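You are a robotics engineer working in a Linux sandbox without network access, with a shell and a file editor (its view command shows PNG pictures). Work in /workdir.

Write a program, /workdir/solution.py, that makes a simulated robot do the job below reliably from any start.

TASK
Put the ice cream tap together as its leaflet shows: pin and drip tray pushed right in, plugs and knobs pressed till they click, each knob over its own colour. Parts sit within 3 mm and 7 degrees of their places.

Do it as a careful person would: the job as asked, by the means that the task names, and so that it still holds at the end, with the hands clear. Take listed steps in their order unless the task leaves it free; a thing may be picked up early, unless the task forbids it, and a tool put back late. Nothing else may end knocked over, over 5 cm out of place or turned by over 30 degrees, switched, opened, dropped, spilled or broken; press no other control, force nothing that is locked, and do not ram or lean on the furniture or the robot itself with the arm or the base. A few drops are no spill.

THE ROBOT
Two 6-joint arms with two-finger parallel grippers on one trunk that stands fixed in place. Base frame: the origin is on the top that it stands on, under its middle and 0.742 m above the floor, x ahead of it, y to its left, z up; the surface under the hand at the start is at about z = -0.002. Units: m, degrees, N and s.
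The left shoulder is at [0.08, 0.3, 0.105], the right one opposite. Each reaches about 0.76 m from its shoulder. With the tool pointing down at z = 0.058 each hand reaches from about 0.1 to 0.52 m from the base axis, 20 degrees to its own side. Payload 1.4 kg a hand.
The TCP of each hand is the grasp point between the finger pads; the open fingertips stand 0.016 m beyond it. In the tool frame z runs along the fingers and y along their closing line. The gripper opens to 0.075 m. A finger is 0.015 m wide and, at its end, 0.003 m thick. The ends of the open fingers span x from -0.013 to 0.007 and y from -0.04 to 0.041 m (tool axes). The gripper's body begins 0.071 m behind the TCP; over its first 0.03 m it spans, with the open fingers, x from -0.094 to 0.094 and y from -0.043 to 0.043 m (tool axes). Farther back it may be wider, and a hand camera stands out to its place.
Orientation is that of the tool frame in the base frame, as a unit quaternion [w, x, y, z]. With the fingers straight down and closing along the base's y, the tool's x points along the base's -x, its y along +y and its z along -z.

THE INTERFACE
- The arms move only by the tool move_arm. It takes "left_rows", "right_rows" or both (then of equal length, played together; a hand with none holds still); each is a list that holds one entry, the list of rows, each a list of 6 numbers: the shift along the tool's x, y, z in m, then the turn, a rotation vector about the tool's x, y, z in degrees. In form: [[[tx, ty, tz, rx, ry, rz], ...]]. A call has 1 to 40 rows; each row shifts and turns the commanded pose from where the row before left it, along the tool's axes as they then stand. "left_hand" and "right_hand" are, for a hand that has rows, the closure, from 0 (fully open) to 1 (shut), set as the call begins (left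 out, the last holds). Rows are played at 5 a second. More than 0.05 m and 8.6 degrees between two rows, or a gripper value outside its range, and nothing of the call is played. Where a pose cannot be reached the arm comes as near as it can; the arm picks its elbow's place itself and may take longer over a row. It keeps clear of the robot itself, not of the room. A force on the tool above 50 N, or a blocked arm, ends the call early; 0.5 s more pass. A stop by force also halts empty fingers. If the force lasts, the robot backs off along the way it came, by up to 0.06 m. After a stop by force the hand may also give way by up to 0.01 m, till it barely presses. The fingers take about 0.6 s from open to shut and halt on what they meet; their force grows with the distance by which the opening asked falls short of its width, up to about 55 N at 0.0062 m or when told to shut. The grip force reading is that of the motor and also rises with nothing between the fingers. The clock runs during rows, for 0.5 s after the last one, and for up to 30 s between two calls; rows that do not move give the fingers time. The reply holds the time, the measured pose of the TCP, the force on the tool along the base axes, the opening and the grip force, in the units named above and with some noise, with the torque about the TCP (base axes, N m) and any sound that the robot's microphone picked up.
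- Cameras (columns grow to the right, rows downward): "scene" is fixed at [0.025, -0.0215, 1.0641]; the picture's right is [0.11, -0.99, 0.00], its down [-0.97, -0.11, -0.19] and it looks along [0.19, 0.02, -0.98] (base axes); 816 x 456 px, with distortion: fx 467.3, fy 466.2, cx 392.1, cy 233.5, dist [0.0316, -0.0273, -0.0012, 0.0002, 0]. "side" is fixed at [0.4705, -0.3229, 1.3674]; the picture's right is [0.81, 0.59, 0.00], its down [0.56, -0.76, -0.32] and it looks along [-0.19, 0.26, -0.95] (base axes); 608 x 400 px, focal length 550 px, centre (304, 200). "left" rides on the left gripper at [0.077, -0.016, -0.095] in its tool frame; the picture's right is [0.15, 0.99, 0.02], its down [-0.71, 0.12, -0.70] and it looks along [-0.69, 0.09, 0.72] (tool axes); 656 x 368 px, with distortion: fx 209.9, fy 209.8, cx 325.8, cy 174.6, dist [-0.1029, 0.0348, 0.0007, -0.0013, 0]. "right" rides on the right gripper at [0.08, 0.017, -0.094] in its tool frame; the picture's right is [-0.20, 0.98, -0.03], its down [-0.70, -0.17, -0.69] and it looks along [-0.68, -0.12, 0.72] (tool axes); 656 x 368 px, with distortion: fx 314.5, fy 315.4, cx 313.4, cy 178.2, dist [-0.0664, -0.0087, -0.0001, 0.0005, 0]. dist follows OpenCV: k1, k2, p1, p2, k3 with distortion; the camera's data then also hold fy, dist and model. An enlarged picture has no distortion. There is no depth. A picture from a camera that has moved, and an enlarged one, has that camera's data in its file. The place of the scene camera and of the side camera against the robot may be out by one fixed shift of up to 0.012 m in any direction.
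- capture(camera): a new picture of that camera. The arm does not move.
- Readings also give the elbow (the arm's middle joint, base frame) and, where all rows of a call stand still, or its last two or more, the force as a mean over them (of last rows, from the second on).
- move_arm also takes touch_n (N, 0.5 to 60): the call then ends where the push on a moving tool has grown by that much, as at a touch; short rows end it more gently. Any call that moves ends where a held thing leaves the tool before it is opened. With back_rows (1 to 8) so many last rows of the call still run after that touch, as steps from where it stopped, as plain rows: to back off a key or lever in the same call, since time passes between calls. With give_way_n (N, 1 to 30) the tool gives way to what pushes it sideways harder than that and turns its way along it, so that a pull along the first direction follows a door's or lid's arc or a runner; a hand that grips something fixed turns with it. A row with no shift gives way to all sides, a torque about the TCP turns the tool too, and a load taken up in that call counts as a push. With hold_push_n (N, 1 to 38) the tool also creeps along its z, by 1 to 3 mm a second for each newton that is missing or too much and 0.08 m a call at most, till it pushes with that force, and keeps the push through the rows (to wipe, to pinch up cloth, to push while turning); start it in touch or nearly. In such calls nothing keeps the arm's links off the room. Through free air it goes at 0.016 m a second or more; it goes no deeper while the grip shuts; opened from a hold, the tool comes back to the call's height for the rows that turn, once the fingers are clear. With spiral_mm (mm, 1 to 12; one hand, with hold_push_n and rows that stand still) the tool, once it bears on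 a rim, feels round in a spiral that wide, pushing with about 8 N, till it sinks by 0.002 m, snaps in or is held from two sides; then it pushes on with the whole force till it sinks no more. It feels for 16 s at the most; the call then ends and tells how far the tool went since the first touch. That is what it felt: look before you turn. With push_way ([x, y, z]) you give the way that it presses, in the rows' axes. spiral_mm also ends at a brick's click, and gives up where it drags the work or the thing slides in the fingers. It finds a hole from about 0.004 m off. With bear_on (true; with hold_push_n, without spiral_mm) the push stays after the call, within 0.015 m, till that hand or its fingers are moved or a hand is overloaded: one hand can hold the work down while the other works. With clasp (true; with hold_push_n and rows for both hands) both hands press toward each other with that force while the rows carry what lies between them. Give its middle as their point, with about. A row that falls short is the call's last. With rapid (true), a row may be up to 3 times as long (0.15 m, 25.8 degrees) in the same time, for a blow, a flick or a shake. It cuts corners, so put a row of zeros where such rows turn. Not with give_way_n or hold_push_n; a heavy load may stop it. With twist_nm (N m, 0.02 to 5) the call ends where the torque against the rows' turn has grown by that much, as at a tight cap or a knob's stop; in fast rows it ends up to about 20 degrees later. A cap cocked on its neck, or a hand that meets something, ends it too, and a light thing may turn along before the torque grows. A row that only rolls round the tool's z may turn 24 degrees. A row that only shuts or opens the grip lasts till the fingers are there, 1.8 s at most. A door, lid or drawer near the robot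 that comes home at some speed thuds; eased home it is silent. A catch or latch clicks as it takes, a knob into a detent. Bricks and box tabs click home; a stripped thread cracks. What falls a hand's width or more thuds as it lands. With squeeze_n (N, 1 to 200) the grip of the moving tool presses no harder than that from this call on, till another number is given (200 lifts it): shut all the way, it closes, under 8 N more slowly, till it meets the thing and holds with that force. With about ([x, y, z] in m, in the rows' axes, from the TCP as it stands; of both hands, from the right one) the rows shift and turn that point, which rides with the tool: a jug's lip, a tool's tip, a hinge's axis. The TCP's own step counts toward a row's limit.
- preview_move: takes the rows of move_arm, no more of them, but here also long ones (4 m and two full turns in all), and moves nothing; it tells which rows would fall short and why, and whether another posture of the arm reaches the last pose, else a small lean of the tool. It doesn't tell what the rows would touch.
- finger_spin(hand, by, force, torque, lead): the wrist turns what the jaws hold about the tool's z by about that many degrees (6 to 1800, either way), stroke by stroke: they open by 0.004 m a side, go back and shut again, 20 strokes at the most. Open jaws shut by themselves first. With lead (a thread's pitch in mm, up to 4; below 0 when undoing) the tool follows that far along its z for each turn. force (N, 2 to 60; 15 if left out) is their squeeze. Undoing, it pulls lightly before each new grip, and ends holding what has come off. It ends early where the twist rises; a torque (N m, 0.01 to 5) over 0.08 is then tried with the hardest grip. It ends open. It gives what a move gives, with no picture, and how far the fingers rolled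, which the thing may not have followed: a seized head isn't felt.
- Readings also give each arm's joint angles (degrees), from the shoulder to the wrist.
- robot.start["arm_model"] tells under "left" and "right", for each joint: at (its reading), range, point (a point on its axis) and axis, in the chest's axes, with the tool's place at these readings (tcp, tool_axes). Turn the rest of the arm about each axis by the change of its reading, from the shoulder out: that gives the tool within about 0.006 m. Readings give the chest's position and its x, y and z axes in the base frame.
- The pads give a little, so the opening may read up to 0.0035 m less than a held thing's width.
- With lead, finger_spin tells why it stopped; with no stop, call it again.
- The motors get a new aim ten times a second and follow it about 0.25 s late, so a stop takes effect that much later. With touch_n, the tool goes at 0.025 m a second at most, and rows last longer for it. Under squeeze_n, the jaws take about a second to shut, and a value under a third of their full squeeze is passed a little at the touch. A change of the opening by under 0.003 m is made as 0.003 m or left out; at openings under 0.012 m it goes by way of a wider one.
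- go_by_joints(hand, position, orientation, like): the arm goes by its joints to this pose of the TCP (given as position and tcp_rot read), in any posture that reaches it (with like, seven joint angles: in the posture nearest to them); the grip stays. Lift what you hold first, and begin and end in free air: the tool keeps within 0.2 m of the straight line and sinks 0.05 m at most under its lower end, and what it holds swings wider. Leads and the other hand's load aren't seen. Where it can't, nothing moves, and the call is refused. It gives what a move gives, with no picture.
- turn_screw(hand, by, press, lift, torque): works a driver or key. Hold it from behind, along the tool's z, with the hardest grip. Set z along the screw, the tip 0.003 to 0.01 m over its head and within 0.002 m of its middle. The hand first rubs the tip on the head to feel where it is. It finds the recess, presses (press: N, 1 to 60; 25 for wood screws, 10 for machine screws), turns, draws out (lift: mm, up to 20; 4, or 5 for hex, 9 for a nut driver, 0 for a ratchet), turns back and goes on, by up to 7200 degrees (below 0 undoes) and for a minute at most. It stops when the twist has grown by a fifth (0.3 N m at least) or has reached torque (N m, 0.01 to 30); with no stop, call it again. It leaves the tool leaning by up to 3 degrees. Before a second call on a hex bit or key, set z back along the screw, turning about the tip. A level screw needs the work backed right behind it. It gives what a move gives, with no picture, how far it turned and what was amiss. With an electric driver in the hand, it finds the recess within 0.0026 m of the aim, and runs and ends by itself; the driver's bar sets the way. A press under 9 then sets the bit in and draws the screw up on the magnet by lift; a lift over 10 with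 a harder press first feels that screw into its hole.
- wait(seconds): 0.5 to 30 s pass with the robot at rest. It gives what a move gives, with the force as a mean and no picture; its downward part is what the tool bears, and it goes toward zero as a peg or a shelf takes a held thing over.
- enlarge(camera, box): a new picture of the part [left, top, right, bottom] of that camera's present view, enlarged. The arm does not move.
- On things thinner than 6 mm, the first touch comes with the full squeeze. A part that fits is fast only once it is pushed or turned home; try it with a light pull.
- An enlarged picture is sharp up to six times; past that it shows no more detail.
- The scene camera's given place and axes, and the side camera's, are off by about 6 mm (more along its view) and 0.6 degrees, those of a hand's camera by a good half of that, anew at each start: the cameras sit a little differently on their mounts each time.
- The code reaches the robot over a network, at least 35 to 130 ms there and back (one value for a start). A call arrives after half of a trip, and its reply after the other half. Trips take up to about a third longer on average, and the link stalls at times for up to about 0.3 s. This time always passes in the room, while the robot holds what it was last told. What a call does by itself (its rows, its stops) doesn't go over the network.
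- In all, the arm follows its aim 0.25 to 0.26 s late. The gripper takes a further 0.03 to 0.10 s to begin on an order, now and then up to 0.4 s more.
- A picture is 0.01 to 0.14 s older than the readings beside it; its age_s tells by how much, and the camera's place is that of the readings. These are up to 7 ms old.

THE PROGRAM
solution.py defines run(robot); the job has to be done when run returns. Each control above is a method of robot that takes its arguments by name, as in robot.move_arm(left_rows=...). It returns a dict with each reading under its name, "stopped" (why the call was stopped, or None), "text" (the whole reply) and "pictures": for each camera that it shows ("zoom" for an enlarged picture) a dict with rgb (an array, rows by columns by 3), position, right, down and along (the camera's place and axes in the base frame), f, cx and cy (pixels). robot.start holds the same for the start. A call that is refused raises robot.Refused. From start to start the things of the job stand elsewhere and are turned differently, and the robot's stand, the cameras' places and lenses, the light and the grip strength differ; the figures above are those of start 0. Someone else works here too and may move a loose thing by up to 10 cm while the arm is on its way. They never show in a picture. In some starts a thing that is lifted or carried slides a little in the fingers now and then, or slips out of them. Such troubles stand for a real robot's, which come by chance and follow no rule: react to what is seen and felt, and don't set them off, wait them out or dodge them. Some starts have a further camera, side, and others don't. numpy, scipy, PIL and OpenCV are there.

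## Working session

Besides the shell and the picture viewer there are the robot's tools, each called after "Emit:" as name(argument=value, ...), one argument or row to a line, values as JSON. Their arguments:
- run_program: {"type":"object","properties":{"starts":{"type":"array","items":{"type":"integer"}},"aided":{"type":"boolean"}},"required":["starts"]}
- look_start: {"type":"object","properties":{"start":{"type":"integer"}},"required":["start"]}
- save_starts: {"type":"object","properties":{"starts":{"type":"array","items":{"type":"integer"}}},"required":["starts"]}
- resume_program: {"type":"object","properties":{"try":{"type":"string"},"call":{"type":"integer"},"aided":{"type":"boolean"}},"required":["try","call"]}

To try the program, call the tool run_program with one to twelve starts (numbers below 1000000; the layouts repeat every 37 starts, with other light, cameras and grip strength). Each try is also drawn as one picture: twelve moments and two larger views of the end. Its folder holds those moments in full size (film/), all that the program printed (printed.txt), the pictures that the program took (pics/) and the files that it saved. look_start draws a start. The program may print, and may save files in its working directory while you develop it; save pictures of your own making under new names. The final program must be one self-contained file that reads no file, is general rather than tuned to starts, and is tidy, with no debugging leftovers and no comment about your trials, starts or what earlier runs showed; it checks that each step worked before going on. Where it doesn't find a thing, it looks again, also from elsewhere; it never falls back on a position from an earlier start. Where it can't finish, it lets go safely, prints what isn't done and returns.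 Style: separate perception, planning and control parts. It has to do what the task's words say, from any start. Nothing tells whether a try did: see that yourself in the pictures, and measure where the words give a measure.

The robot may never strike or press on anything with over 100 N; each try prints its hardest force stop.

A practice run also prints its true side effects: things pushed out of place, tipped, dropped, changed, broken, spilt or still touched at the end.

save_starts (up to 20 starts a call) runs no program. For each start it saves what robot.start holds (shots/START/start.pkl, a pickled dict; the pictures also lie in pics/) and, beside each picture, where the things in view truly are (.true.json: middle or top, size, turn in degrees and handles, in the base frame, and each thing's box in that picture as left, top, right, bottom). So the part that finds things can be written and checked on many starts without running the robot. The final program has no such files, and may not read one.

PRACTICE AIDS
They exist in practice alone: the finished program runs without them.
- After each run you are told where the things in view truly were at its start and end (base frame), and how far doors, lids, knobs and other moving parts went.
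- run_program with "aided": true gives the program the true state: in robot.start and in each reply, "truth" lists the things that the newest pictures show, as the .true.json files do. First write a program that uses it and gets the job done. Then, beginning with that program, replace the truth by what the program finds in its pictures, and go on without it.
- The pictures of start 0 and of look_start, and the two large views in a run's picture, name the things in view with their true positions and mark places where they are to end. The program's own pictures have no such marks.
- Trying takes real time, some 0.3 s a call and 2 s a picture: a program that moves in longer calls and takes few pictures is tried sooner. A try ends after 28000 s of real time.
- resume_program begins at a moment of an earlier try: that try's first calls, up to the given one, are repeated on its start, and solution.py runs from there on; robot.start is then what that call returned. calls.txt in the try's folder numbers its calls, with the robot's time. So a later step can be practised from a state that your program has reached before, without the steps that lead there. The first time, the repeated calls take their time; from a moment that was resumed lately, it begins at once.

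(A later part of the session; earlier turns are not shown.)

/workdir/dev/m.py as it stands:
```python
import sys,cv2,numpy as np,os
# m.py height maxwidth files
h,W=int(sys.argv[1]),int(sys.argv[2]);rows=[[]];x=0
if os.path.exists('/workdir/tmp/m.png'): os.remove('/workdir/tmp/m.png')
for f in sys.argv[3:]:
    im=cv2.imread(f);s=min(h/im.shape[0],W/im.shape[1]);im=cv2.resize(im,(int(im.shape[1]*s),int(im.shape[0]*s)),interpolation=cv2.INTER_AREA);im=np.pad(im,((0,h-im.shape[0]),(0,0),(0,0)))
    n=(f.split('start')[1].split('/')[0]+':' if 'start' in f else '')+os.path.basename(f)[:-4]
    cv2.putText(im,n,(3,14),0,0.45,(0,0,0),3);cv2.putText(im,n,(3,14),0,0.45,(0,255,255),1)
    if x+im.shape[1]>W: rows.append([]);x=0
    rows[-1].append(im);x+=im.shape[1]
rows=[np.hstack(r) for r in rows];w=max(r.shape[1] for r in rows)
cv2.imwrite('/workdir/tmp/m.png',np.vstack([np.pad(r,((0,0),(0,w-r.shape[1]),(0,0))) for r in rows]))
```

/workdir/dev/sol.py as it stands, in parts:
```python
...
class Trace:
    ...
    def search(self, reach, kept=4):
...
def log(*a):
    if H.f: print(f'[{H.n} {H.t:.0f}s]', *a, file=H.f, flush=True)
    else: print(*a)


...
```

```bash
cd /workdir && python3 build.py resume=33:66:1048 tmax=4000 && grep -n -i "room\|SETBACK" runs/033_start66/dbg/log.txt; tail -25 runs/033_start66/dbg/log.txt; cat build.py
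```

```text
3101 lines
390:[268 440s] SETBACK the plug is not where it was 
1384:[1048 1607s] SETBACK there is no room to push the drip tray 
[1119 1758s]   feed 30.0 reached 31.2 push -0.3 behind -1.0  [-0.6  0.3  1.1  0.  -0.1 -0.5]
[1120 1759s]   nudge [79.61, 10.4, 36.2, 41.1, -28.48, -89.7] [-0.35, -0.04, -0.24, 0.12, -0.09, 0.12] [-0.32, 0.12, -0.42, 0.18, -0.02, 0.09] [-0.07, 0.8, -0.18, 0.27, -0.74, 0.04] [-0.1, 0.64, -0.74, 0.3, -0.81, 0.36] [-0.12, -0.2, -1.1, -0.13, -0.69, -0.3] [0.63, 0.92, -0.05, 0.54, 0.17, 0.52] False
[1120 1759s]   feed 33.0 reached 32.7 push 0.5 behind -0.8  [-0.1 -0.7  0.2 -0.  -0.1 -0.1]
[1121 1760s]   nudge [79.29, 10.52, 35.78, 41.28, -28.5, -89.61] [-0.64, -0.26, 0.31, -0.44, -0.08, -0.68] [-0.57, -0.05, 0.09, -0.79, -0.2, -0.58] [-0.1, 0.64, -0.74, 0.3, -0.81, 0.36] [-0.17, -0.23, -0.01, 0.41, -0.69, -0.22] [-0.12, -0.2, -1.1, -0.13, -0.69, -0.3] [0.63, 0.92, -0.05, 0.54, 0.17, 0.52] False
[1121 1760s]   feed 36.0 reached 35.9 push 1.7 behind -0.8  [ 0.  -2.3 -0.1  0.4  0.1  0.2]
[1122 1761s]   nudge [78.72, 10.47, 35.87, 40.49, -28.7, -90.19] [-0.69, -0.3, 0.34, -0.02, 0.11, -0.8] [-0.79, -0.09, 0.22, -0.08, 0.1, -0.81] [-0.17, -0.23, -0.01, 0.41, -0.69, -0.22] [-0.06, -0.44, 0.11, 0.46, -0.01, -0.21] [-0.12, -0.2, -1.1, -0.13, -0.69, -0.3] [0.63, 0.92, -0.05, 0.54, 0.17, 0.52] False
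[1122 1761s]   feed 39.0 reached 39.5 push -0.0 behind -1.1  [-0.2 -0.4  0.4 -0.1  0.   0.1]
[1123 1762s]   nudge [77.93, 10.38, 36.09, 40.41, -28.59, -91.0] [-0.51, -0.3, 0.23, -0.32, 0.0, -0.69] [-0.61, -0.38, 0.3, -0.31, 0.01, -0.69] [-0.06, -0.44, 0.11, 0.46, -0.01, -0.21] [0.04, -0.36, 0.05, 0.04, -0.01, -0.22] [-0.12, -0.2, -1.1, -0.13, -0.69, -0.3] [0.63, 0.92, -0.05, 0.54, 0.17, 0.52] False
[1123 1762s]   feed 42.0 reached 42.5 push 0.7 behind -1.1  [ 0.1  0.5 -0.1 -0.  -0.   0.1]
[1124 1763s]   nudge [77.32, 10.0, 36.39, 40.1, -28.58, -91.69] [-0.52, 0.01, 0.05, -0.38, -0.01, -0.71] [-0.43, 0.01, 0.02, -0.18, -0.01, -0.51] [0.04, -0.36, 0.05, 0.04, -0.01, -0.22] [-0.06, -0.36, 0.08, -0.15, -0.01, -0.42] [-0.12, -0.2, -1.1, -0.13, -0.69, -0.3] [0.63, 0.92, -0.05, 0.54, 0.17, 0.52] False
[1124 1763s]   feed 45.0 reached 44.5 push 0.9 behind -1.1  [ 0.   0.5 -0.1 -0.1  0.   0. ]
[1125 1764s]   nudge [76.89, 10.01, 36.4, 39.91, -28.59, -92.21] [-0.71, -0.07, 0.13, -0.57, 0.01, -0.9] [-0.78, -0.08, 0.01, -0.12, 0.0, -0.8] [-0.06, -0.36, 0.08, -0.15, -0.01, -0.42] [0.02, -0.35, 0.19, -0.61, -0.0, -0.52] [-0.12, -0.2, -1.1, -0.13, -0.69, -0.3] [0.63, 0.92, -0.05, 0.54, 0.17, 0.52] False
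[1125 1764s]   feed 48.0 reached 48.4 push 0.3 behind -1.1  [ 0.2  1.1 -0.4 -0.3 -0.   0. ]
[1126 1765s]   nudge [76.11, 9.93, 36.42, 39.8, -28.59, -93.0] [-0.54, -0.06, 0.21, -0.83, 0.02, -0.81] [-0.3, -0.23, 0.36, -1.21, 0.19, -0.9] [0.02, -0.35, 0.19, -0.61, -0.0, -0.52] [-0.23, -0.18, 0.04, -0.23, -0.17, -0.42] [-0.12, -0.2, -1.1, -0.13, -0.69, -0.3] [0.63, 0.92, -0.05, 0.54, 0.17, 0.52] False
[1126 1765s]   feed 51.0 reached 49.5 push 1.4 behind -0.5  [-0.1 -1.3  0.1  0.5 -0.2 -0.1]
[1127 1766s]   press 6.0 [-4.7 -3.2  0.7] [ 48.9 -12.8   0.2] [0.  0.1 0.3]
[1129 1769s]   nudge [75.91, 9.76, 36.77, 38.9, -28.51, -93.4] [1.65, 0.19, -0.27, 1.0, -0.02, 1.88] [1.48, 0.34, -0.66, 1.11, -0.01, 1.7] [0.07, 0.37, -0.58, 0.31, -0.46, 0.2] [0.62, 0.6, -0.53, 0.25, -0.47, 0.53] [-0.12, -0.2, -1.1, -0.13, -0.69, -0.3] [0.63, 0.92, -0.05, 0.54, 0.17, 0.52] True
[1130 1770s]   nudge [77.39, 10.1, 36.1, 40.01, -28.52, -91.7] [1.82, 0.09, 0.07, 0.9, 0.0, 2.08] [1.92, 0.12, -0.1, 0.69, 0.04, 2.1] [0.62, 0.6, -0.53, 0.25, -0.47, 0.53] [0.52, 0.62, -0.02, 0.48, -0.5, 0.5] [-0.12, -0.23, -0.93, -0.15, -0.69, -0.3] [0.62, 0.82, -0.0, 0.45, 0.17, 0.52] True
[1132 1770s]   tap right 0.79 198 [-0.8  1.5 -0.3  0.2 -0.1 -0.1]
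[1132 1770s]   tap left 0.57 489 [ 0.3 -0.1  0.8  0.  -0.1 -0.1]
[1132 1770s] seated 0.71 135 [-1.018  1.365  0.332]
[1135 1778s] travel left [0, 1, 0] [ 25. -25.   0.  75.   0.   0.] lack [ 0.5 -0.  -0.1 -0.5 -0.  -0.1]
[1137 1788s] travel right [6, 2, 0] [-25. -25.   0.  75.  -0.  -0.] lack [-0.  -0.6 -0.1  0.7  0.3  0.4]
[1137 1788s] FINISH []
[1137 1788s] END real 2458 cpu 315 pics 248
"""python3 build.py [final] [key=value ...]"""
import sys,glob,re,ast
final='final' in sys.argv
opts={a.split('=')[0]:(int(a.split('=')[1]) if a.split('=')[1].isdigit() else a.split('=')[1]) for a in sys.argv[1:] if '=' in a}
parts=[]
for f in sorted(glob.glob('/workdir/src/*.py')):
    L=[l for l in open(f).read().split('\n') if not re.match(r'from [a-z]_\w+ import \*',l) and not (final and l.endswith('# DEV'))]
    parts.append('\n'.join(L).strip('\n'))
s='\n\n\n'.join(parts)+'\n'
if not final:
    s="import os\nos.environ['OMP_NUM_THREADS']=os.environ['OPENBLAS_NUM_THREADS']='1'\n"+s+open('/workdir/dev/harness.py').read().replace('__OPTS__',repr(opts))
    open('/workdir/dev/sol.py','w').write(s)
ast.parse(s)
if 'lib' not in sys.argv: open('/workdir/solution.py','w').write(s)
print(len(s.split('\n')),'lines')
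if 'lib' not in sys.argv: exec(open('/workdir/dev/lint.py').read())
```

Emit:
resume_program(
  try="033_start66",
  call=1048,
)

```text
start 66: the program ran to its end; ended at 1678 s after 52 calls; force stops 0; side effects: none; picture: runs/034_start66/film.png
truly, at the start (base frame, m): draw valve middle [0.091, -0.08, 0.042], turned 48.0 degrees; draw lever middle [0.138, 0.049, 0.031], turned -1.0 degrees; draw valve middle [0.154, -0.242, 0.042], turned -70.0 degrees; draw lever middle [0.402, 0.125, 0.031], turned 180.0 degrees; draw valve middle [0.447, -0.069, 0.042], turned -134.0 degrees; draw lever middle [0.253, 0.213, 0.031], turned 71.0 degrees; pivot pin middle [0.291, -0.264, 0.004], turned 178.0 degrees; drip tray middle [0.202, -0.021, 0.007], turned -100.0 degrees; lever knob middle [0.305, 0.082, 0.01], turned 85.0 degrees; lever knob middle [0.225, 0.151, 0.01], turned -67.0 degrees; lever knob middle [0.513, 0.162, 0.01], turned 142.0 degrees; bleed plug middle [0.334, 0.217, 0.008], turned 37.0 degrees; bleed plug middle [0.425, 0.206, 0.008], turned 124.0 degrees; spindle nut middle [0.402, 0.303, 0.007], turned 113.0 degrees; rinse jet middle [0.439, 0.349, 0.006], turned 86.0 degrees; spacer sleeve middle [0.343, 0.357, 0.011], turned 71.0 degrees
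truly, at the end (base frame, m): draw valve middle [0.336, -0.134, 0.108], turned -93.0 degrees; draw lever middle [0.309, -0.128, 0.151], turned -102.0 degrees; draw valve middle [0.348, -0.077, 0.108], turned 31.0 degrees; draw lever middle [0.321, -0.071, 0.151], turned -102.0 degrees; draw valve middle [0.361, -0.02, 0.108], turned 23.0 degrees; draw lever middle [0.334, -0.015, 0.151], turned -102.0 degrees; pivot pin middle [0.311, -0.085, 0.127], turned -102.0 degrees; drip tray middle [0.305, -0.066, 0.016], turned -102.0 degrees; lever knob middle [0.327, -0.013, 0.194], turned 122.0 degrees; lever knob middle [0.314, -0.069, 0.194], turned 152.0 degrees; lever knob middle [0.302, -0.126, 0.194], turned 111.0 degrees; bleed plug middle [0.402, -0.029, 0.115], turned -162.0 degrees; bleed plug middle [0.377, -0.142, 0.115], turned -124.0 degrees; leaflet middle [0.349, -0.538, 0.13], turned -102.0 degrees; pump cover middle [0.111, -0.499, 0.074], turned -104.0 degrees; roller retainer middle [0.117, -0.501, 0.075], turned -104.0 degrees
The tap is put together.
```

```bash
cd /workdir && grep -v "nudge\|  feed\|  tap " runs/034_start66/dbg/log.txt | tail -30; echo; grep -n "SETBACK" runs/033_start67/dbg/log.txt; grep -v "nudge\|  feed\|  tap " runs/033_start67/dbg/log.txt | awk '/transfer drip/{f=1} f' | cut -c1-170 | head -70
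```

```text
[1048 0s] resumed /workdir/runs/033_start66/dbg/1048_ck.pkl 1607.1 ['stopped', 'text', 't', 'left_position', 'left_tcp_rot', 'left_force', 'left_torque', 'left_width', 'left_finger_force', 'left_joint angles', 'left_elbow', 'right_position', 'right_tcp_rot', 'right_force', 'right_torque', 'right_width', 'right_finger_force', 'right_joint angles', 'right_elbow', 'chest position', 'chest axes', '2.72 times; it has an f, cx and cy of its own', 'pictures', 'arm_model']
[1048 0s] CHECKPOINT real 0 cpu 1 pics 0
[1051 1616s] travel right [9, 5, 2] [ 86.  10.  33.  47. -23. -83.] lack [-0.2  0.3  0.1 -0.2  0.  -0.2]
[1052 1617s] travel left [0, 1, 0] [ -1.  -9.  21.  79. -43.  87.] lack [ 0.5 -0.4  0.4  0.8 -0.6  0.7]
[1054 1617s] seated 0.61 218 [39.113  2.342  0.276]
[1072 1634s] seated 0.56 139 [11.56   2.365  0.667]
[1072 1634s] CHECKPOINT real 30 cpu 3 pics 4
[1075 1640s] travel right [6, 5, 2] [ 84.  13.  35.  42. -34. -83.] lack [-0.1 -0.2  0.3 -0.3  0.  -0.5]
[1076 1643s] travel left [0, 1, 0] [-31.  11.  -3.  75. -30.  69.] lack [-0.3  1.  -0.6 -0.4  0.4 -0. ]
[1078 1643s] seated 0.7 135 [13.588  2.743  0.621]
[1090 1656s]   press 6.0 [-1.   0.7  0.1] [22.  -5.6  0.7] [ 0.  -0.2  0.3]
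[1095 1659s] seated 0.65 123 [-1.04   0.145  0.684]
[1098 1667s] travel left [0, 1, 0] [ 25. -25.   0.  75.   0.   0.] lack [ 0.2  0.2  0.1  0.6  0.4 -0.3]
[1100 1678s] travel right [6, 2, 0] [-25. -25.   0.  75.  -0.  -0.] lack [ 0.8 -1.1  0.1  0.6 -0.3  1.2]
[1100 1678s] FINISH []
[1100 1678s] END real 73 cpu 7 pics 8

1484:[1060 1688s] SETBACK the drip tray does not go in 
[929 1509s] transfer drip tray [-43.   0.   8.] right 0.7 lean 0 None
[932 1517s] travel right [1, 2, 1] [70. -9. 27. 67. -8. 73.] lack [ 0.2 -0.1  0.3 -0.4  0.   0. ]
[933 1517s] recognise drip tray 0.85 1.0 [ 0.158 -0.112  0.009] (0.78, array([-0.5, -0.3,  2.1, -0.2,  0.1, -0. ]))
[939 1525s] picked drip tray miss 1.1 width 2.4
[942 1528s] held 0.86 68 [-0.7 -0.   0.2 -0.1  0.3 -0.1] [145. 154.]
[945 1537s] travel right [5, 9, 2] [ 61.  16.  17.  54.   2. -24.] lack [ 0.2  0.2 -0.1  0.1 -0.3 -0.1]
[947 1544s] travel left [2, 2, 0] [-12. -45.  44.  58. -38.  75.] lack [0.4 0.5 0.7 0.2 0.3 1. ]
[949 1544s] held 0.54 158 [ 0.6  0.   1.8  0.1 -1.7 -0.3] [120. 120. 137. 141. -50. -97. -45.]
[949 1544s] offset [64.774  6.656  2.046]
[951 1549s] settled 0.9
[952 1550s] settled 1.9
[954 1552s] settled 0.6
[956 1552s] held 0.57 152 [ 0.   0.4 -0.2  0.2 -0.6 -0.4] [128. 151. 152.  76. -11. -55. -41.]
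[956 1552s] offset [54.472  3.676  0.906]
[957 1555s] settled 0.7
[959 1555s] held 0.61 149 [-2.7  0.1 -0.2  0.2 -0.1 -0.1] [141. 151. 174.  74. -55. -59. -31.]
[959 1555s] offset [54.685  3.556  0.391]
[961 1559s] settled 0.7
[963 1559s] held 0.61 149 [ 0.1  0.1  0.2  0.2 -0.  -0. ] [165. 172. 173.  71. -10. -37. -75.]
[963 1559s] offset [54.16   2.082  0.276]
[974 1580s] held 0.62 149 [ 0.3 -0.1 -0.   0.1 -0.1  0.2] [167. 179. 178.  47. -12. -10.  26.]
[974 1580s] offset [45.079  5.264  1.534]
[979 1585s] held 0.61 145 [ 0.  -0.8 -0.   0.1  0.1  0.1] [167. 171.]
[979 1585s] offset [56.116  5.295  1.409]
[981 1588s] settled 0.5
[983 1588s] held 0.64 144 [ 0.   0.   0.4 -0.1 -0.5 -0.1] [180. 189.]
[983 1588s] offset [54.63   1.653  0.528]
[994 1604s] held 0.61 147 [-0.3  0.6 -0.1  0.3 -0.3 -0.3] [155. 173. 173.  67.   6. -11. -25.]
[994 1604s] offset [47.208  6.635  1.143]
[998 1608s] held 0.63 141 [ 0.4 -0.6  0.1  0.   0.   0.3] [175. 178.]
[998 1608s] offset [56.957  5.375  1.06 ]
[1000 1611s] settled 0.8
[1002 1611s] held 0.63 150 [-0.3  0.6  0.6 -0.1 -0.3 -0.2] [169. 190.]
[1002 1611s] offset [55.393  2.541  0.639]
[1013 1630s] held 0.63 147 [ 0.2  0.2 -0.3  0.1 -0.   0.1] [176. 184.]
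[1013 1630s] offset [44.613  7.075  1.45 ]
[1018 1634s] held 0.62 142 [ 0.1 -0.7 -0.2  0.1  0.1  0.1] [173. 176.]
[1018 1634s] offset [56.632  8.621  1.497]
[1020 1637s] settled 0.7
[1022 1637s] held 0.64 147 [ 0.   0.1  0.4 -0.2 -0.4 -0.1] [177. 188.]
[1022 1637s] offset [54.534  1.829  0.767]
[1032 1651s] held 0.62 144 [-0.2  0.6 -0.3  0.4 -0.2 -0.2] [ 153.  173.  173.   67.    2.  -14. -123.]
[1032 1651s] offset [46.788  7.726  1.322]
[1036 1656s] held 0.64 137 [ 0.2 -0.7  0.1  0.   0.1  0.3] [172. 177.]
[1036 1656s] offset [55.823  6.12   0.703]
[1041 1662s] settled 0.7
[1043 1662s] held 0.62 147 [-0.2  0.8  0.6 -0.1 -0.3 -0.3] [ 162.  178.  175.   80.  -24.  -73. -143.]
[1043 1662s] offset [54.648  2.806  0.394]
[1054 1682s] held 0.65 145 [ 0.4  0.1 -0.4  0.1 -0.1  0.2] [183. 194.]
[1054 1682s] offset [45.242  9.363  1.23 ]
[1059 1686s] held 0.63 140 [-0.1 -0.8 -0.2 -0.   0.2  0.1] [170. 175.]
[1059 1686s] offset [56.383  9.674  1.152]
[1060 1688s] SETBACK the drip tray does not go in 
[1065 1700s] travel right [15, 5, 2] [54.  3. 27. 59.  6. 55.] lack [-0.1  0.6 -0.2 -0.3  0.2  0.3]
[1066 1700s] held 0.65 67 [2.1 0.  1.1 0.1 0.2 0.5] [ 39.  81.  94.  22.  -7. -74. -94.]
[1079 1720s] travel left [0, 1, 0] [ 25. -25.   0.  75.   0.   0.] lack [-0.4  0.7 -0.6  0.3  1.2 -0.6]
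[1081 1726s] travel right [5, 2, 0] [-25. -25.   0.  75.  -0.  -0.] lack [ 0.3 -0.5 -0.4 -0.8 -0.5  0. ]
[1082 1730s] travel left [0, 1, 0] [ 21. -20.  14.  84.  20.  90.] lack [-0.5  0.6  0.6 -0.1  1.   0.6]
[1084 1733s] travel left [0, 1, 0] [ -6. -20.  14.  84.  20.  90.] lack [-0.3  0.7  0.3 -0.7  0.5  1.1]
[1086 1736s] travel left [0, 1, 0] [-33. -20.  14.  84.  20.  90.] lack [ 0.3 -0.   0.6 -0.5  0.3  1.4]
[1088 1738s] travel left [0, 1, 0] [-60. -20.  14.  84.  20.  90.] lack [ 0.4 -0.5  0.8 -0.5  0.2  1.4]
[1090 1746s] travel left [0, 1, 0] [-41.   8. -14.  84. -20. -90.] lack [ 0.5  0.7 -0.4 -0.  -0.4  0.1]
[1092 1749s] travel left [0, 1, 0] [-16.   8. -14.  84. -20. -90.] lack [ 0.2  0.8 -0.2 -0.3 -0.2 -0.2]
[1094 1752s] travel left [0, 1, 0] [  9.   8. -14.  84. -20. -90.] lack [ 0.2  0.5  0.  -0.1 -0.1 -0.1]
[1096 1754s] travel left [0, 1, 0] [ 34.   8. -14.  84. -20. -90.] lack [-0.2  0.  -0.1 -0.2  0.1 -0.6]
[1098 1757s] travel left [0, 1, 0] [ 59.   8. -14.  84. -20. -90.] lack [-0.2 -0.6  0.8 -0.7  0.  -0.6]
[1100 1763s] travel left [0, 1, 0] [ 25. -25.   0.  75.   0.   0.] lack [-1.1  0.2  0.4 -0.7  1.3  0.1]
[1101 1768s] travel right [0, 1, 0] [-21. -20.  14.  84. -20. -90.] lack [ 0.5 -0.1  0.6  0.3 -0.3  0.1]
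[1103 1770s] travel right [0, 1, 0] [  6. -20.  14.  84. -20. -90.] lack [ 0.8 -0.1  0.3 -0.3 -0.5  0.1]
[1105 1773s] travel right [0, 1, 0] [ 33. -20.  14.  84. -20. -90.] lack [ 0.5 -0.4  0.5 -0.6 -0.4 -0.2]
```

```bash
cd /workdir && awk -F'[][ ]' '$2>=963 && $2<=995' runs/033_start67/dbg/log.txt | grep -v nudge | cut -c1-150; ls runs/033_start67/dbg | awk -F_ '$1>=962 && $1<=995'; cat src/i_control.py
```

```text
[963 1559s]   tap right 0.66 207 [-0.3  0.1 -0.1  0.1 -0.2  0.1]
[963 1559s]   tap left 0.45 312 [-0.8 -0.2  0.9  0.   0.2  0. ]
[963 1559s] held 0.61 149 [ 0.1  0.1  0.2  0.2 -0.  -0. ] [165. 172. 173.  71. -10. -37. -75.]
[963 1559s] offset [54.16   2.082  0.276]
[964 1562s]   feed 2.0 reached 1.1 push 2.3 behind 0.2  [ 1.  -0.  -0.3  0.3  0.2 -0.1]
[965 1563s]   feed 4.0 reached 2.8 push 3.5 behind 1.3  [ 1.1 -0.  -0.6 -0.1  0.1 -0.2]
[966 1564s]   feed 6.0 reached 7.4 push 2.9 behind 0.4  [-0.8  0.   0.1  0.1 -0.2  0.3]
[967 1566s]   feed 8.6 reached 7.8 push 3.7 behind 1.3  [-1.   0.   0.   0.  -0.1  0.2]
[969 1572s]   feed 12.6 reached 10.0 push 1.9 behind 4.3 STIR [-1.2  0.  -1.8 -1.   0.3  0.5]
[971 1578s]   feed 12.6 reached 10.5 push 1.5 behind 6.9 STIR [ 2.  -0.  -2.4 -1.   0.4  0.7]
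[974 1580s]   tap right 0.66 197 [ 0.2  0.2  0.2  0.  -0.1  0. ]
[974 1580s]   tap left 0.45 297 [-1.2  0.1  0.4  0.1  0.2  0. ]
[974 1580s] held 0.62 149 [ 0.3 -0.1 -0.   0.1 -0.1  0.2] [167. 179. 178.  47. -12. -10.  26.]
[974 1580s] offset [45.079  5.264  1.534]
[979 1585s]   tap right 0.66 209 [ 1.6  0.6  0.2  0.1  0.1 -0.1]
[979 1585s]   tap left 0.45 317 [-0.7 -0.1  0.3  0.   0.1  0.1]
[979 1585s] held 0.61 145 [ 0.  -0.8 -0.   0.1  0.1  0.1] [167. 171.]
[979 1585s] offset [56.116  5.295  1.409]
[981 1588s] settled 0.5
[983 1588s]   tap right 0.66 208 [ 0.3  0.1  0.5  0.   0.1 -0.2]
[983 1588s]   tap left 0.45 315 [-0.7  0.1  0.5  0.   0.1  0. ]
[983 1588s] held 0.64 144 [ 0.   0.   0.4 -0.1 -0.5 -0.1] [180. 189.]
[983 1588s] offset [54.63   1.653  0.528]
[984 1590s]   feed 2.0 reached 1.8 push -2.0 behind -0.1  [-0.1  0.  -0.2 -0.1 -0.2 -0.1]
[985 1592s]   feed 4.0 reached 3.9 push -1.9 behind 0.3  [-0.   0.  -0.1 -0.1 -0.2  0.1]
[986 1592s]   feed 6.0 reached 5.8 push 0.8 behind 0.6  [-0.8  0.  -0.4 -0.1  0.   0.1]
[987 1594s]   feed 8.6 reached 8.1 push 0.1 behind 0.8  [-1.2  0.  -0.2  0.2  0.  -0.1]
[989 1596s]   feed 12.6 reached 10.0 push 0.4 behind 4.4  [ 0.1  0.  -0.9 -0.8 -0.  -0.5]
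[991 1602s]   feed 12.6 reached 9.8 push -0.8 behind 7.7 STIR [-0.6  0.  -0.2 -0.8  0.  -0.1]
[994 1604s]   tap right 0.65 192 [-1.1 -0.7 -0.6  0.  -0.2  0. ]
[994 1604s]   tap left 0.44 288 [-1.4  0.3  0.9  0.1  0.3  0. ]
[994 1604s] held 0.61 147 [-0.3  0.6 -0.1  0.3 -0.3 -0.3] [155. 173. 173.  67.   6. -11. -25.]
[994 1604s] offset [47.208  6.635  1.143]
0963_held.jpg
0963_watch_held.pkl
0974_held.jpg
0974_watch_held.pkl
0979_held.jpg
0979_watch_held.pkl
0983_held.jpg
0983_watch_held.pkl
0994_held.jpg
0994_watch_held.pkl
from h_planning import *

# ======================================================================================
# Control: one arm
# ======================================================================================


class Setback(Exception):
    """A step did not work out; the bench has to be looked over before going on."""


class Slipped(Setback):
    """The held part lies so differently in the fingers that the way to its seat has to be planned afresh."""


class Driver:
    """Moves one arm. The arm trails the pose that it is told (its aim), so small moves are made by
    shifting the aim by what the readings still lack."""

    STIFFNESS = np.array([80.0, 80, 80, 10, 10, 10])
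    SWIRL = np.vstack([(0.3, 0), (0.65, 0), ring(np.arange(19) * math.pi / 9)[:, :2], (0.5, 0), (0, 0)])
    BAND = np.array([[-0.3, -0.7, -0.4, -0.6, -0.3, -0.3], [0.3, 0.4, 0.6, 0.2, 0.3, 0.3]]) * DEG

    def __init__(self, robot, world, arm, team):
        self.robot, self.world, self.arm, self.team = robot, world, arm, team
        self.aim, self.aim_known, self.band = arm.read, True, self.BAND.copy()
        self.clicks, self.leaning = 0, 0

    @property
    def aimed(self):
        return self.arm.kinematics.solve(self.aim)[0]

    @property
    def lag(self):
        return self.aimed - self.arm.q

    @property
    def strain(self):
        """How far the aim lies beyond the tool, apart from what the joints' friction explains."""
        return (self.aim - self.arm.kinematics.forward(self.arm.q + np.clip(self.lag, *self.band)))[:3, 3]

    def send(self, poses, width=None):
        """Plays these poses as rows, and one more that stands still."""
        hand, poses = self.arm.hand, list(poses) + [poses[-1]]
        for first in range(0, len(poses), 40):
            batch = poses[first:first + 40]
            rows = [(twist_between(a, b) / [1, 1, 1, DEG, DEG, DEG]).tolist() for a, b in zip([self.aim] + batch, batch)]
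            options = {hand + '_rows': [rows]}
            if width is not None and first == 0:
                options[hand + '_hand'] = float(np.clip(1 - width / WIDE_OPEN, 0, 1))
            self.aim = batch[-1]
            self.call(self.robot.move_arm, **options)

    def call(self, control, **options):
        """Uses one of the robot's controls. A stop takes the aims of both arms to where they are."""
        try:
            reply = control(**options)
            self.world.note(reply)
            self.clicks += any(sound in str(reply.get('heard')) for sound in ('click', 'snap'))
            self.leaning = max(map(int, re.findall(r'leant on [^|\n]*?up to (\d+)', reply['text'])), default=0)
            self.aim_known &= not any('out of reach' in key for key in reply)
            trouble = reply['stopped']
        except self.robot.Refused as refusal:
            trouble = str(refusal)
        if trouble:
            for driver in self.team.values():
                driver.aim, driver.aim_known = driver.arm.read, False
            raise Setback('the %s arm was stopped: %s' % (self.arm.hand, trouble))

    def renew_aim(self):
        """After a stop, or rows that fell short, the aim is only roughly known. In free air, this sets it afresh."""
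        if not self.aim_known:
            x, y, z, w = Rotation.from_matrix(self.aim[:3, :3]).as_quat().tolist()
            with contextlib.suppress(Setback):
                self.call(self.robot.go_by_joints, hand=self.arm.hand, position=self.aim[:3, 3].tolist(),
                          orientation=[w, x, y, z], like=self.arm.angles)
                self.aim_known, self.band = True, self.BAND.copy()
            log('renewed', self.aim_known, (self.lag / DEG).round(2))  # DEV

    def follow(self, postures, width=None):
        """Goes through these postures, slowly at both ends."""
        kinematics = self.arm.kinematics
        postures = np.clip(postures, kinematics.low + 0.3 * DEG, kinematics.high - 0.3 * DEG)
        poses = kinematics.forward(joint_path(np.vstack([self.aimed, postures]), 0.5 * DEG))
        steps = np.array([twist_between(a, b) for a, b in zip(poses, poses[1:])])
        rows = np.cumsum(np.maximum(np.linalg.norm(steps[:, :3], axis=1) / 0.042,
                                    np.linalg.norm(steps[:, 3:], axis=1) / (7.3 * DEG)))
        marks = [0.25]
        while marks[-1] < rows[-1]:
            marks.append(marks[-1] + min(1.0, 0.25 + 0.3 * min(marks[-1], rows[-1] - marks[-1])))
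        self.send(poses[np.searchsorted(rows, marks, 'right')], width)

    def grip(self, width):
        self.send([self.aim] * 4, width)

    def nudge(self, tool, free=True):
        """Shifts the aim by what the joints lack to this pose of the tool. A joint stays put within a band
        of lags, so the lag skips most of that band where the joint is to turn back. Moves in `free` air
        tell where the band's edges lie."""
        arm, start, lag, leaning = self.arm, self.arm.q, self.lag, self.leaning
        goal, room = arm.joints_for(tool)
        if room < -1.5 * DEG:
            raise Setback('the %s arm cannot reach there' % arm.hand)
        low, high = self.band.mean(0) + np.outer([-1, 1], np.maximum(np.ptp(self.band, axis=0) / 2 - 0.18 * DEG, 0))
        self.follow([goal + np.select([goal > start + 0.06 * DEG, goal < start - 0.06 * DEG],
                                      [np.maximum(lag, high), np.minimum(lag, low)], lag)])
        log('  nudge', *[(v / DEG).round(2).tolist() for v in (start, goal - start, arm.q - start, lag, self.lag, *self.band)], free)  # DEV
        for side, moved in enumerate((arm.q < start - 0.25 * DEG, arm.q > start + 0.25 * DEG)):
            change = 0.3 * np.clip(self.lag - self.band[side], -DEG, DEG) * (moved & free)
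            self.band[side] += change
            self.band[1 - side] += 0.3 * change
        if free and norm(self.strain) > 6 * MM: log('strain %.1f' % (norm(self.strain) / MM), arm.force)  # DEV
        if (free and norm(self.strain) > 15 * MM) or self.leaning > leaning + 2:
            self.relax()
            self.aim_known = False
            raise Setback('the %s arm meets something' % arm.hand)

    def settle(self, tool, tolerance, point=PINCH[:3, 3], way=np.zeros(3), tries=4):
        """Nudges till a point that rides with the tool is where this pose has it. A miss along `way`
        counts little. Tells the miss."""
        for left in range(tries, -1, -1):
            miss = apply(self.arm.tool, point) - apply(tool, point)
            miss = norm(miss - 0.75 * way * (miss @ way))
            if miss < tolerance or not left:
                return miss
            self.nudge(tool)

    def glide(self, tool, step, free=True):
        """Goes straight to a pose, and corrects the way at each step."""
        start = self.arm.tool
        count = math.ceil(norm(tool[:3, 3] - start[:3, 3]) / step)
        for k in range(count):
            self.nudge(blend(start, tool, (k + 1) / count), free)

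    def feed(self, tool, way, marks, most=10.0, sideways=None):
        """Goes on along a line through a pose, from mark to mark. Where the tool sticks, it feels about along
        the two directions `sideways`, if given. Where going on takes a push of more than `most`, or the tool
        stays far behind, it stops. Tells how far the tool got."""
        force, strain, reached, sway = self.arm.force, self.strain, 0.0, 0.0
        for before, mark in zip([0.0] + list(marks), marks):
            if mark < min(reached, marks[-1]):
                continue
            was, goal = reached, min(mark, reached + max(1.5 * (mark - before), 3 * MM))
            for _ in range(2):
                self.nudge(shift(way * goal) @ tool, False)
                stuck = (self.arm.tool - tool)[:3, 3] @ way < min(goal - 2 * MM, was + 1.3 * MM)
                if not stuck or (self.strain - strain) @ way > 2.5 * MM:
                    break
            sway = min(max(sway + 3 * MM, 5 * MM), 11 * MM) * stuck
            if stuck and sideways is not None:
                self.send([shift(sway * offset @ sideways) @ self.aim for offset in self.SWIRL])
            reached = (self.arm.tool - tool)[:3, 3] @ way
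            push, behind = (force - self.arm.force) @ way, (self.strain - strain) @ way
            log('  feed %.1f reached %.1f push %.1f behind %.1f' % (mark / MM, reached / MM, push / 1, behind / MM), 'STIR' * bool(stuck and sideways is not None), (twist_between(shift(way * reached) @ tool, self.arm.tool) / [MM, MM, MM, DEG, DEG, DEG]).round(1))  # DEV
            if push > most or behind > 15 * MM:
                break
        return reached

    def bear(self, posture, force):
        """Aims beyond a posture by as much as makes the fingertips push with that force."""
        wrench = np.append(force, np.cross(0.016 * self.arm.read[:3, 2], force))
        self.follow([posture + self.arm.kinematics.jacobian(self.arm.q).T @ wrench / self.STIFFNESS])

    def press(self, tool, way, force):
        """Presses along a line through a pose, harder and harder, till something clicks or that force is reached.
        The jolt of a part that snaps in may stop the arm; that is no setback."""
        free = self.arm.force  # DEV
        for push in np.linspace(0, force, math.ceil(force / 6) + 1)[1:]:
            if self.clicks:
                return
            reached = (self.arm.tool - tool)[:3, 3] @ way
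            try:
                self.bear(self.arm.joints_for(shift(way * reached) @ tool)[0] + self.band.mean(0), way * push)
            except Setback:
                if not self.clicks:
                    raise
            log('  press', push, self.arm.force - free, ((self.arm.tool - tool)[:3, 3] / MM).round(1), (twist_between(tool, self.arm.tool)[3:] / DEG).round(1))  # DEV

    def relax(self):
        """Takes the aim back to where the arm is, so that the hand presses on nothing."""
        self.follow([self.arm.q + self.band.mean(0)])

    def look(self, points=None, margin=0.0):
        """A picture of these points and a margin round them, or of the wide field ahead of the fingers."""
        lens = self.arm.lens
        size, centre = np.array(np.shape(lens['rgb'])[1::-1]), np.array([lens['cx'], lens['cy']])
        if points is None:
            half = min(size[0] / 2, 1.1 * lens['f']) * size / size[0]
            middle = centre - [0, 0.33 * lens['f']]
        else:
            local = apply(inverse(self.arm.tool @ self.arm.mount()), points)
            local = np.vstack([local + side * margin * (EX + EY) for side in (-1, 1)])
            flat = np.clip(local[:, :2] / np.maximum(local[:, 2:], 0.02), -1.2, 1.2)
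            square = (flat ** 2).sum(1, keepdims=True)
            bent = flat * (1 + square * (lens['dist'][0] + square * lens['dist'][1]))
            pixels = np.clip(centre + lens['f'] * bent, 0, size)
            half, middle = np.maximum(np.ptp(pixels, axis=0) / 2, 56), (pixels.min(0) + pixels.max(0)) / 2
        middle = np.clip(middle, half, size - half)
        picture = self.robot.enlarge(camera=self.arm.hand, box=[int(v) for v in (*(middle - half), *(middle + half))])
        return HandView(self.arm, picture['pictures']['zoom'], self.world.other(self.arm))
```

```bash
cd /workdir && python3 dev/m.py 520 1700 runs/033_start67/dbg/0974_held.jpg runs/033_start67/dbg/1054_held.jpg
```

```text
(no output)
```

View /workdir/tmp/m.png

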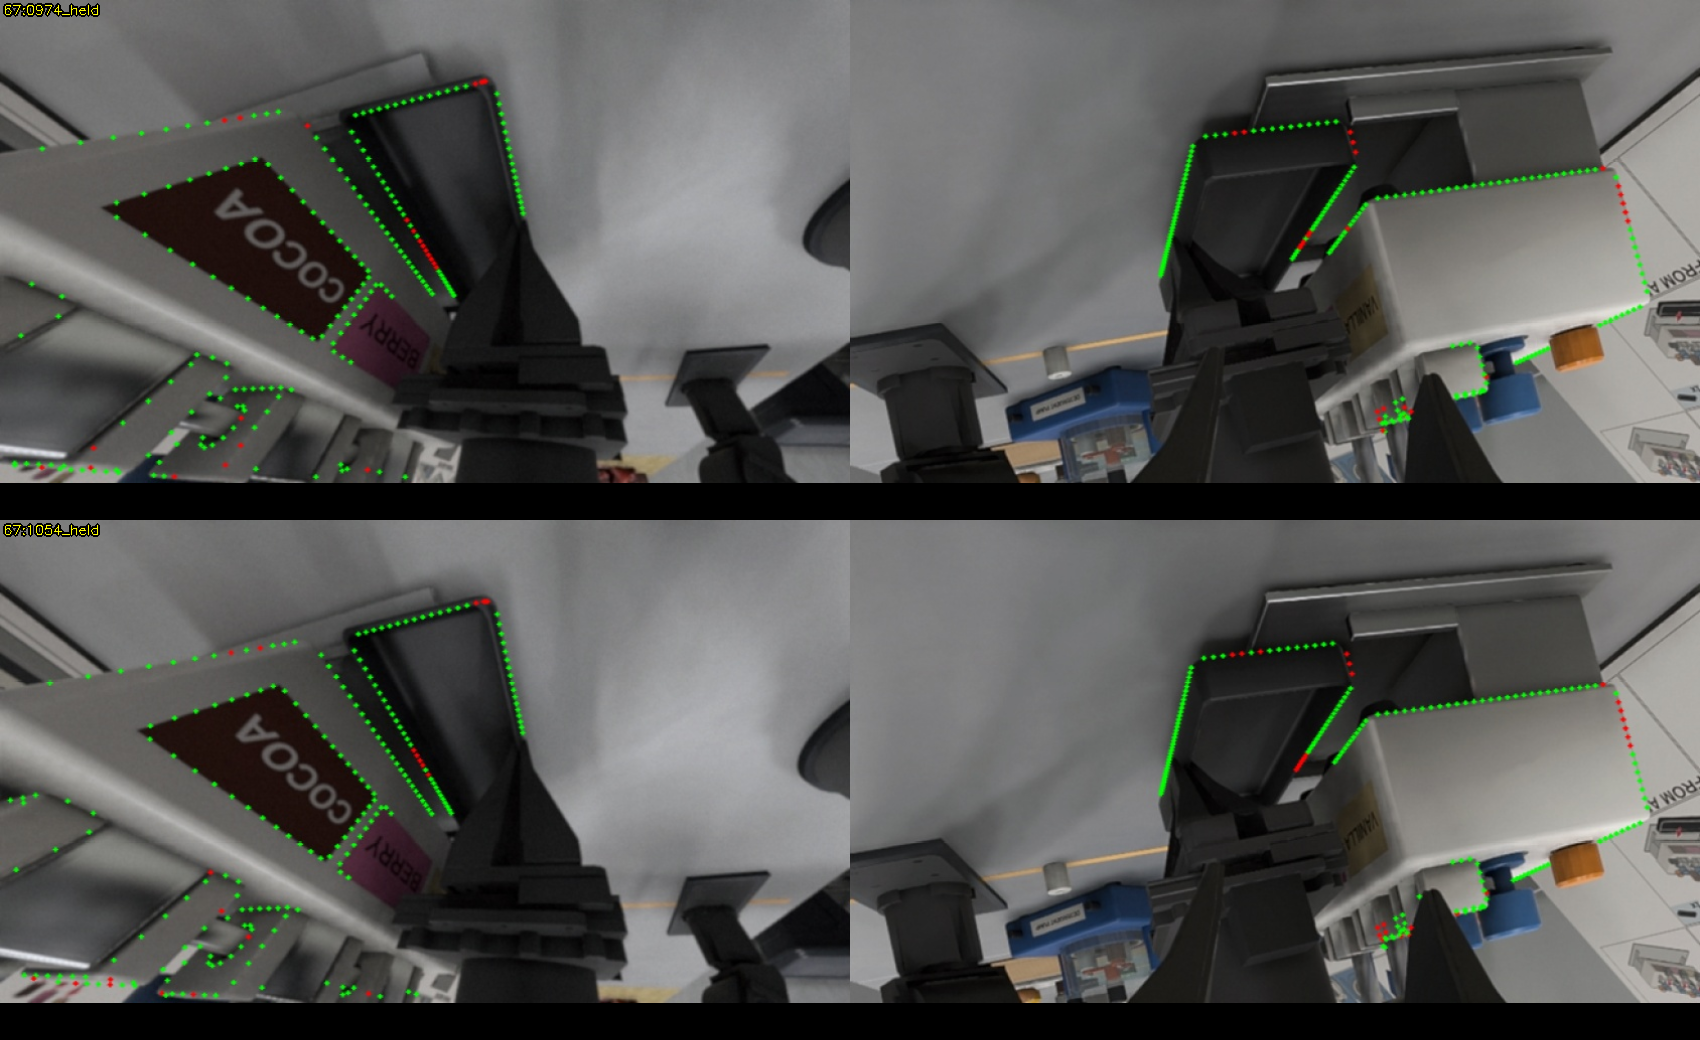

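```bash
cd /workdir && cat > dev/t_tray9.py <<'E'
import glob,re
for f in sorted(glob.glob('runs/0[23][0-9]_start*/dbg/log.txt')):
    if int(f[5:8])<26: continue
    L=open(f).read().split('\n')
    idx=[i for i,l in enumerate(L) if 'transfer drip' in l and l.endswith('None')]
    for a,b in zip(idx,idx[1:]+[len(L)]):
        seg=L[a:b]; out=[]
        for i,l in enumerate(seg):
            if re.search(r'feed 1[23]\.\d ',l) and not any(' feed ' in x for x in seg[i+1:i+4]):
                off=[x for x in seg[i:] if 'offset' in x]
                if off: out.append(' '.join(l.split()[5:10:2])+' -> '+off[0].split('offset')[1])
        if out: print(f[5:18],' '.join(L[a].split()[-5:-1]),len(out),out[0])
E
python3 dev/t_tray9.py; grep -n "TRAY" src/g_world.py src/h_planning.py src/c_models.py
```

```text
026_start78/d right 1.3 lean 10 1 13.1 0.6 -0.1 ->  [40.681  3.614  0.278]
026_start82/d left 0.7 lean 10 1 12.5 3.2 0.6 ->  [42.112  1.638  0.408]
026_start83/d left 1.8 lean 30 1 12.4 1.3 0.1 ->  [41.401  2.456  0.179]
026_start84/d right 0.5 lean 0 1 14.3 0.9 -0.3 ->  [40.94   2.785  0.275]
026_start86/d left 0.7 lean 10 1 13.4 2.4 1.1 ->  [42.405  3.892  0.797]
026_start87/d right 0.7 lean 0 1 12.2 1.6 -0.3 ->  [40.543  1.709  0.05 ]
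026_start88/d right 1.1 lean 0 1 17.3 -2.1 -1.0 ->  [35.662  5.18   2.02 ]
026_start89/d right 0.5 lean 0 3 8.8 1.6 9.2 ->  [46.765  5.652  0.855]
026_start92/d left 0.7 lean 0 1 12.6 -0.6 0.9 ->  [41.286  2.334  0.087]
027_start111/ left 0.7 lean 10 1 12.5 -0.7 0.2 ->  [42.061  1.397  0.457]
027_start112/ left 0.6 lean 0 1 13.4 -1.3 -0.7 ->  [41.62   3.871  0.968]
027_start113/ right 0.7 lean 0 1 11.8 1.4 0.0 ->  [41.786  2.261  0.357]
027_start114/ right 0.6 lean 0 1 13.0 1.0 0.9 ->  [40.548  3.586  0.87 ]
027_start115/ right 1.2 lean 10 1 12.3 -4.2 -0.2 ->  [40.939  3.113  0.59 ]
027_start117/ right 1.1 lean 0 2 8.7 -1.8 5.3 ->  [46.262  2.856  0.948]
027_start118/ right 0.5 lean -10 1 14.9 2.8 -0.6 ->  [39.888  1.63   0.132]
027_start119/ left 1.0 lean 0 1 12.5 0.6 0.9 ->  [42.5    1.888  0.108]
027_start121/ right 0.5 lean 0 1 13.7 2.3 0.5 ->  [41.008  2.48   0.199]
027_start93/d right 0.6 lean -10 1 13.7 -3.4 0.2 ->  [40.147  2.603  0.346]
029_start120/ left 1.0 lean 0 1 12.9 -0.6 0.7 ->  [42.215  2.404  0.171]
029_start122/ left 0.9 lean 10 1 11.7 1.6 1.3 ->  [42.113  2.089  0.089]
029_start124/ right 0.7 lean 0 1 19.5 -1.5 0.0 ->  [34.293  1.987  2.168]
029_start126/ right 0.6 lean 0 1 12.5 1.0 2.5 ->  [42.297  2.135  0.255]
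029_start129/ right 0.7 lean 0 1 12.5 0.1 -0.9 ->  [40.332  2.622  0.213]
029_start130/ right 0.8 lean -10 1 13.0 -1.6 -0.1 ->  [40.858  2.62   0.168]
029_start148/ left 0.7 lean 10 1 12.3 0.4 0.1 ->  [41.709  2.533  0.332]
029_start149/ left 0.7 lean 0 1 13.0 -0.2 0.4 ->  [41.108  2.38   0.099]
030_start123/ right 0.5 lean 0 1 13.1 1.7 -0.2 ->  [41.119  2.186  0.15 ]
030_start125/ right 1.0 lean 0 1 12.4 1.3 1.0 ->  [41.845  2.579  0.197]
030_start150/ left 0.7 lean 10 1 13.1 3.5 0.9 ->  [41.035  4.578  0.978]
030_start151/ right 0.6 lean 0 3 8.0 0.9 10.9 ->  [47.353  1.415  1.154]
030_start152/ right 1.2 lean 0 2 9.7 -0.1 6.3 ->  [46.542  1.306  0.831]
030_start154/ right 0.8 lean 0 1 12.5 -6.2 0.2 ->  [42.288  2.378  0.186]
030_start155/ right 0.5 lean -10 1 13.3 -0.6 0.7 ->  [41.156  1.605  0.274]
030_start156/ left 0.9 lean 0 1 13.4 -0.5 -0.5 ->  [41.114  1.519  0.105]
030_start157/ right 1.8 lean 0 1 14.0 0.8 -0.2 ->  [40.335  2.874  0.63 ]
030_start158/ right 0.5 lean 0 1 13.0 2.2 1.0 ->  [41.929  3.416  0.234]
033_start57/d left 0.6 lean 10 1 12.9 -2.0 -0.3 ->  [41.444  3.219  0.213]
033_start59/d right 0.8 lean 0 1 11.8 -1.7 -1.3 ->  [40.072  2.031  0.335]
033_start61/d left 1.0 lean 0 1 12.2 -0.5 0.6 ->  [42.938  2.843  0.255]
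033_start65/d left 0.7 lean 0 1 11.8 3.6 2.6 ->  [42.641  1.989  0.234]
033_start66/d right 0.4 lean 0 1 12.8 -0.7 -1.1 ->  [40.565  2.646  0.327]
033_start67/d right 0.7 lean 0 5 10.5 1.5 6.9 ->  [45.079  5.264  1.534]
033_start67/d left 0.7 lean 10 1 13.7 -1.9 0.5 ->  [40.343  3.159  0.524]
src/g_world.py:311:        spread = np.array([4 * MM, 0.7 * MM, 4 * MM, 2 * DEG, 8 * DEG, 2 * DEG]) * (0.4 if part.kind is TRAY else 1)
src/g_world.py:330:        doubt = 1.5 if part.kind is TRAY else 0.4
src/g_world.py:358:            node.shaded = part.kind is TRAY
src/h_planning.py:269:    facings = {TRAY: [-90, 90], LEVER: range(0, 360, 15)}.get(kind, [0])
src/h_planning.py:270:    leans = {TRAY: range(-30, 41, 10), VALVE: range(-100, 101, 10), LEVER: range(-90, 91, 15),
src/h_planning.py:314:    space.leeway += 8 * MM * (seat.kind is TRAY)
src/h_planning.py:459:    if part.kind is TRAY:
src/c_models.py:102:TRAY = Kind('drip tray', [Box((-34, -80.3, 0), (34, 80.3, 20.5), 'black', 3.5, creases=False)],
src/c_models.py:104:STOCK = {TRAY: 1, VALVE: 3, PLUG: 2, **dict.fromkeys(KNOBS.values(), 1), PIN: 1, LEVER: 3}
src/c_models.py:130:            [Seat(TRAY, (-43, 0, PLATE), EX, 50, 43.5, 42, (34, 0, 10), (-34, 0, 11), lift=2.0)]]
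```

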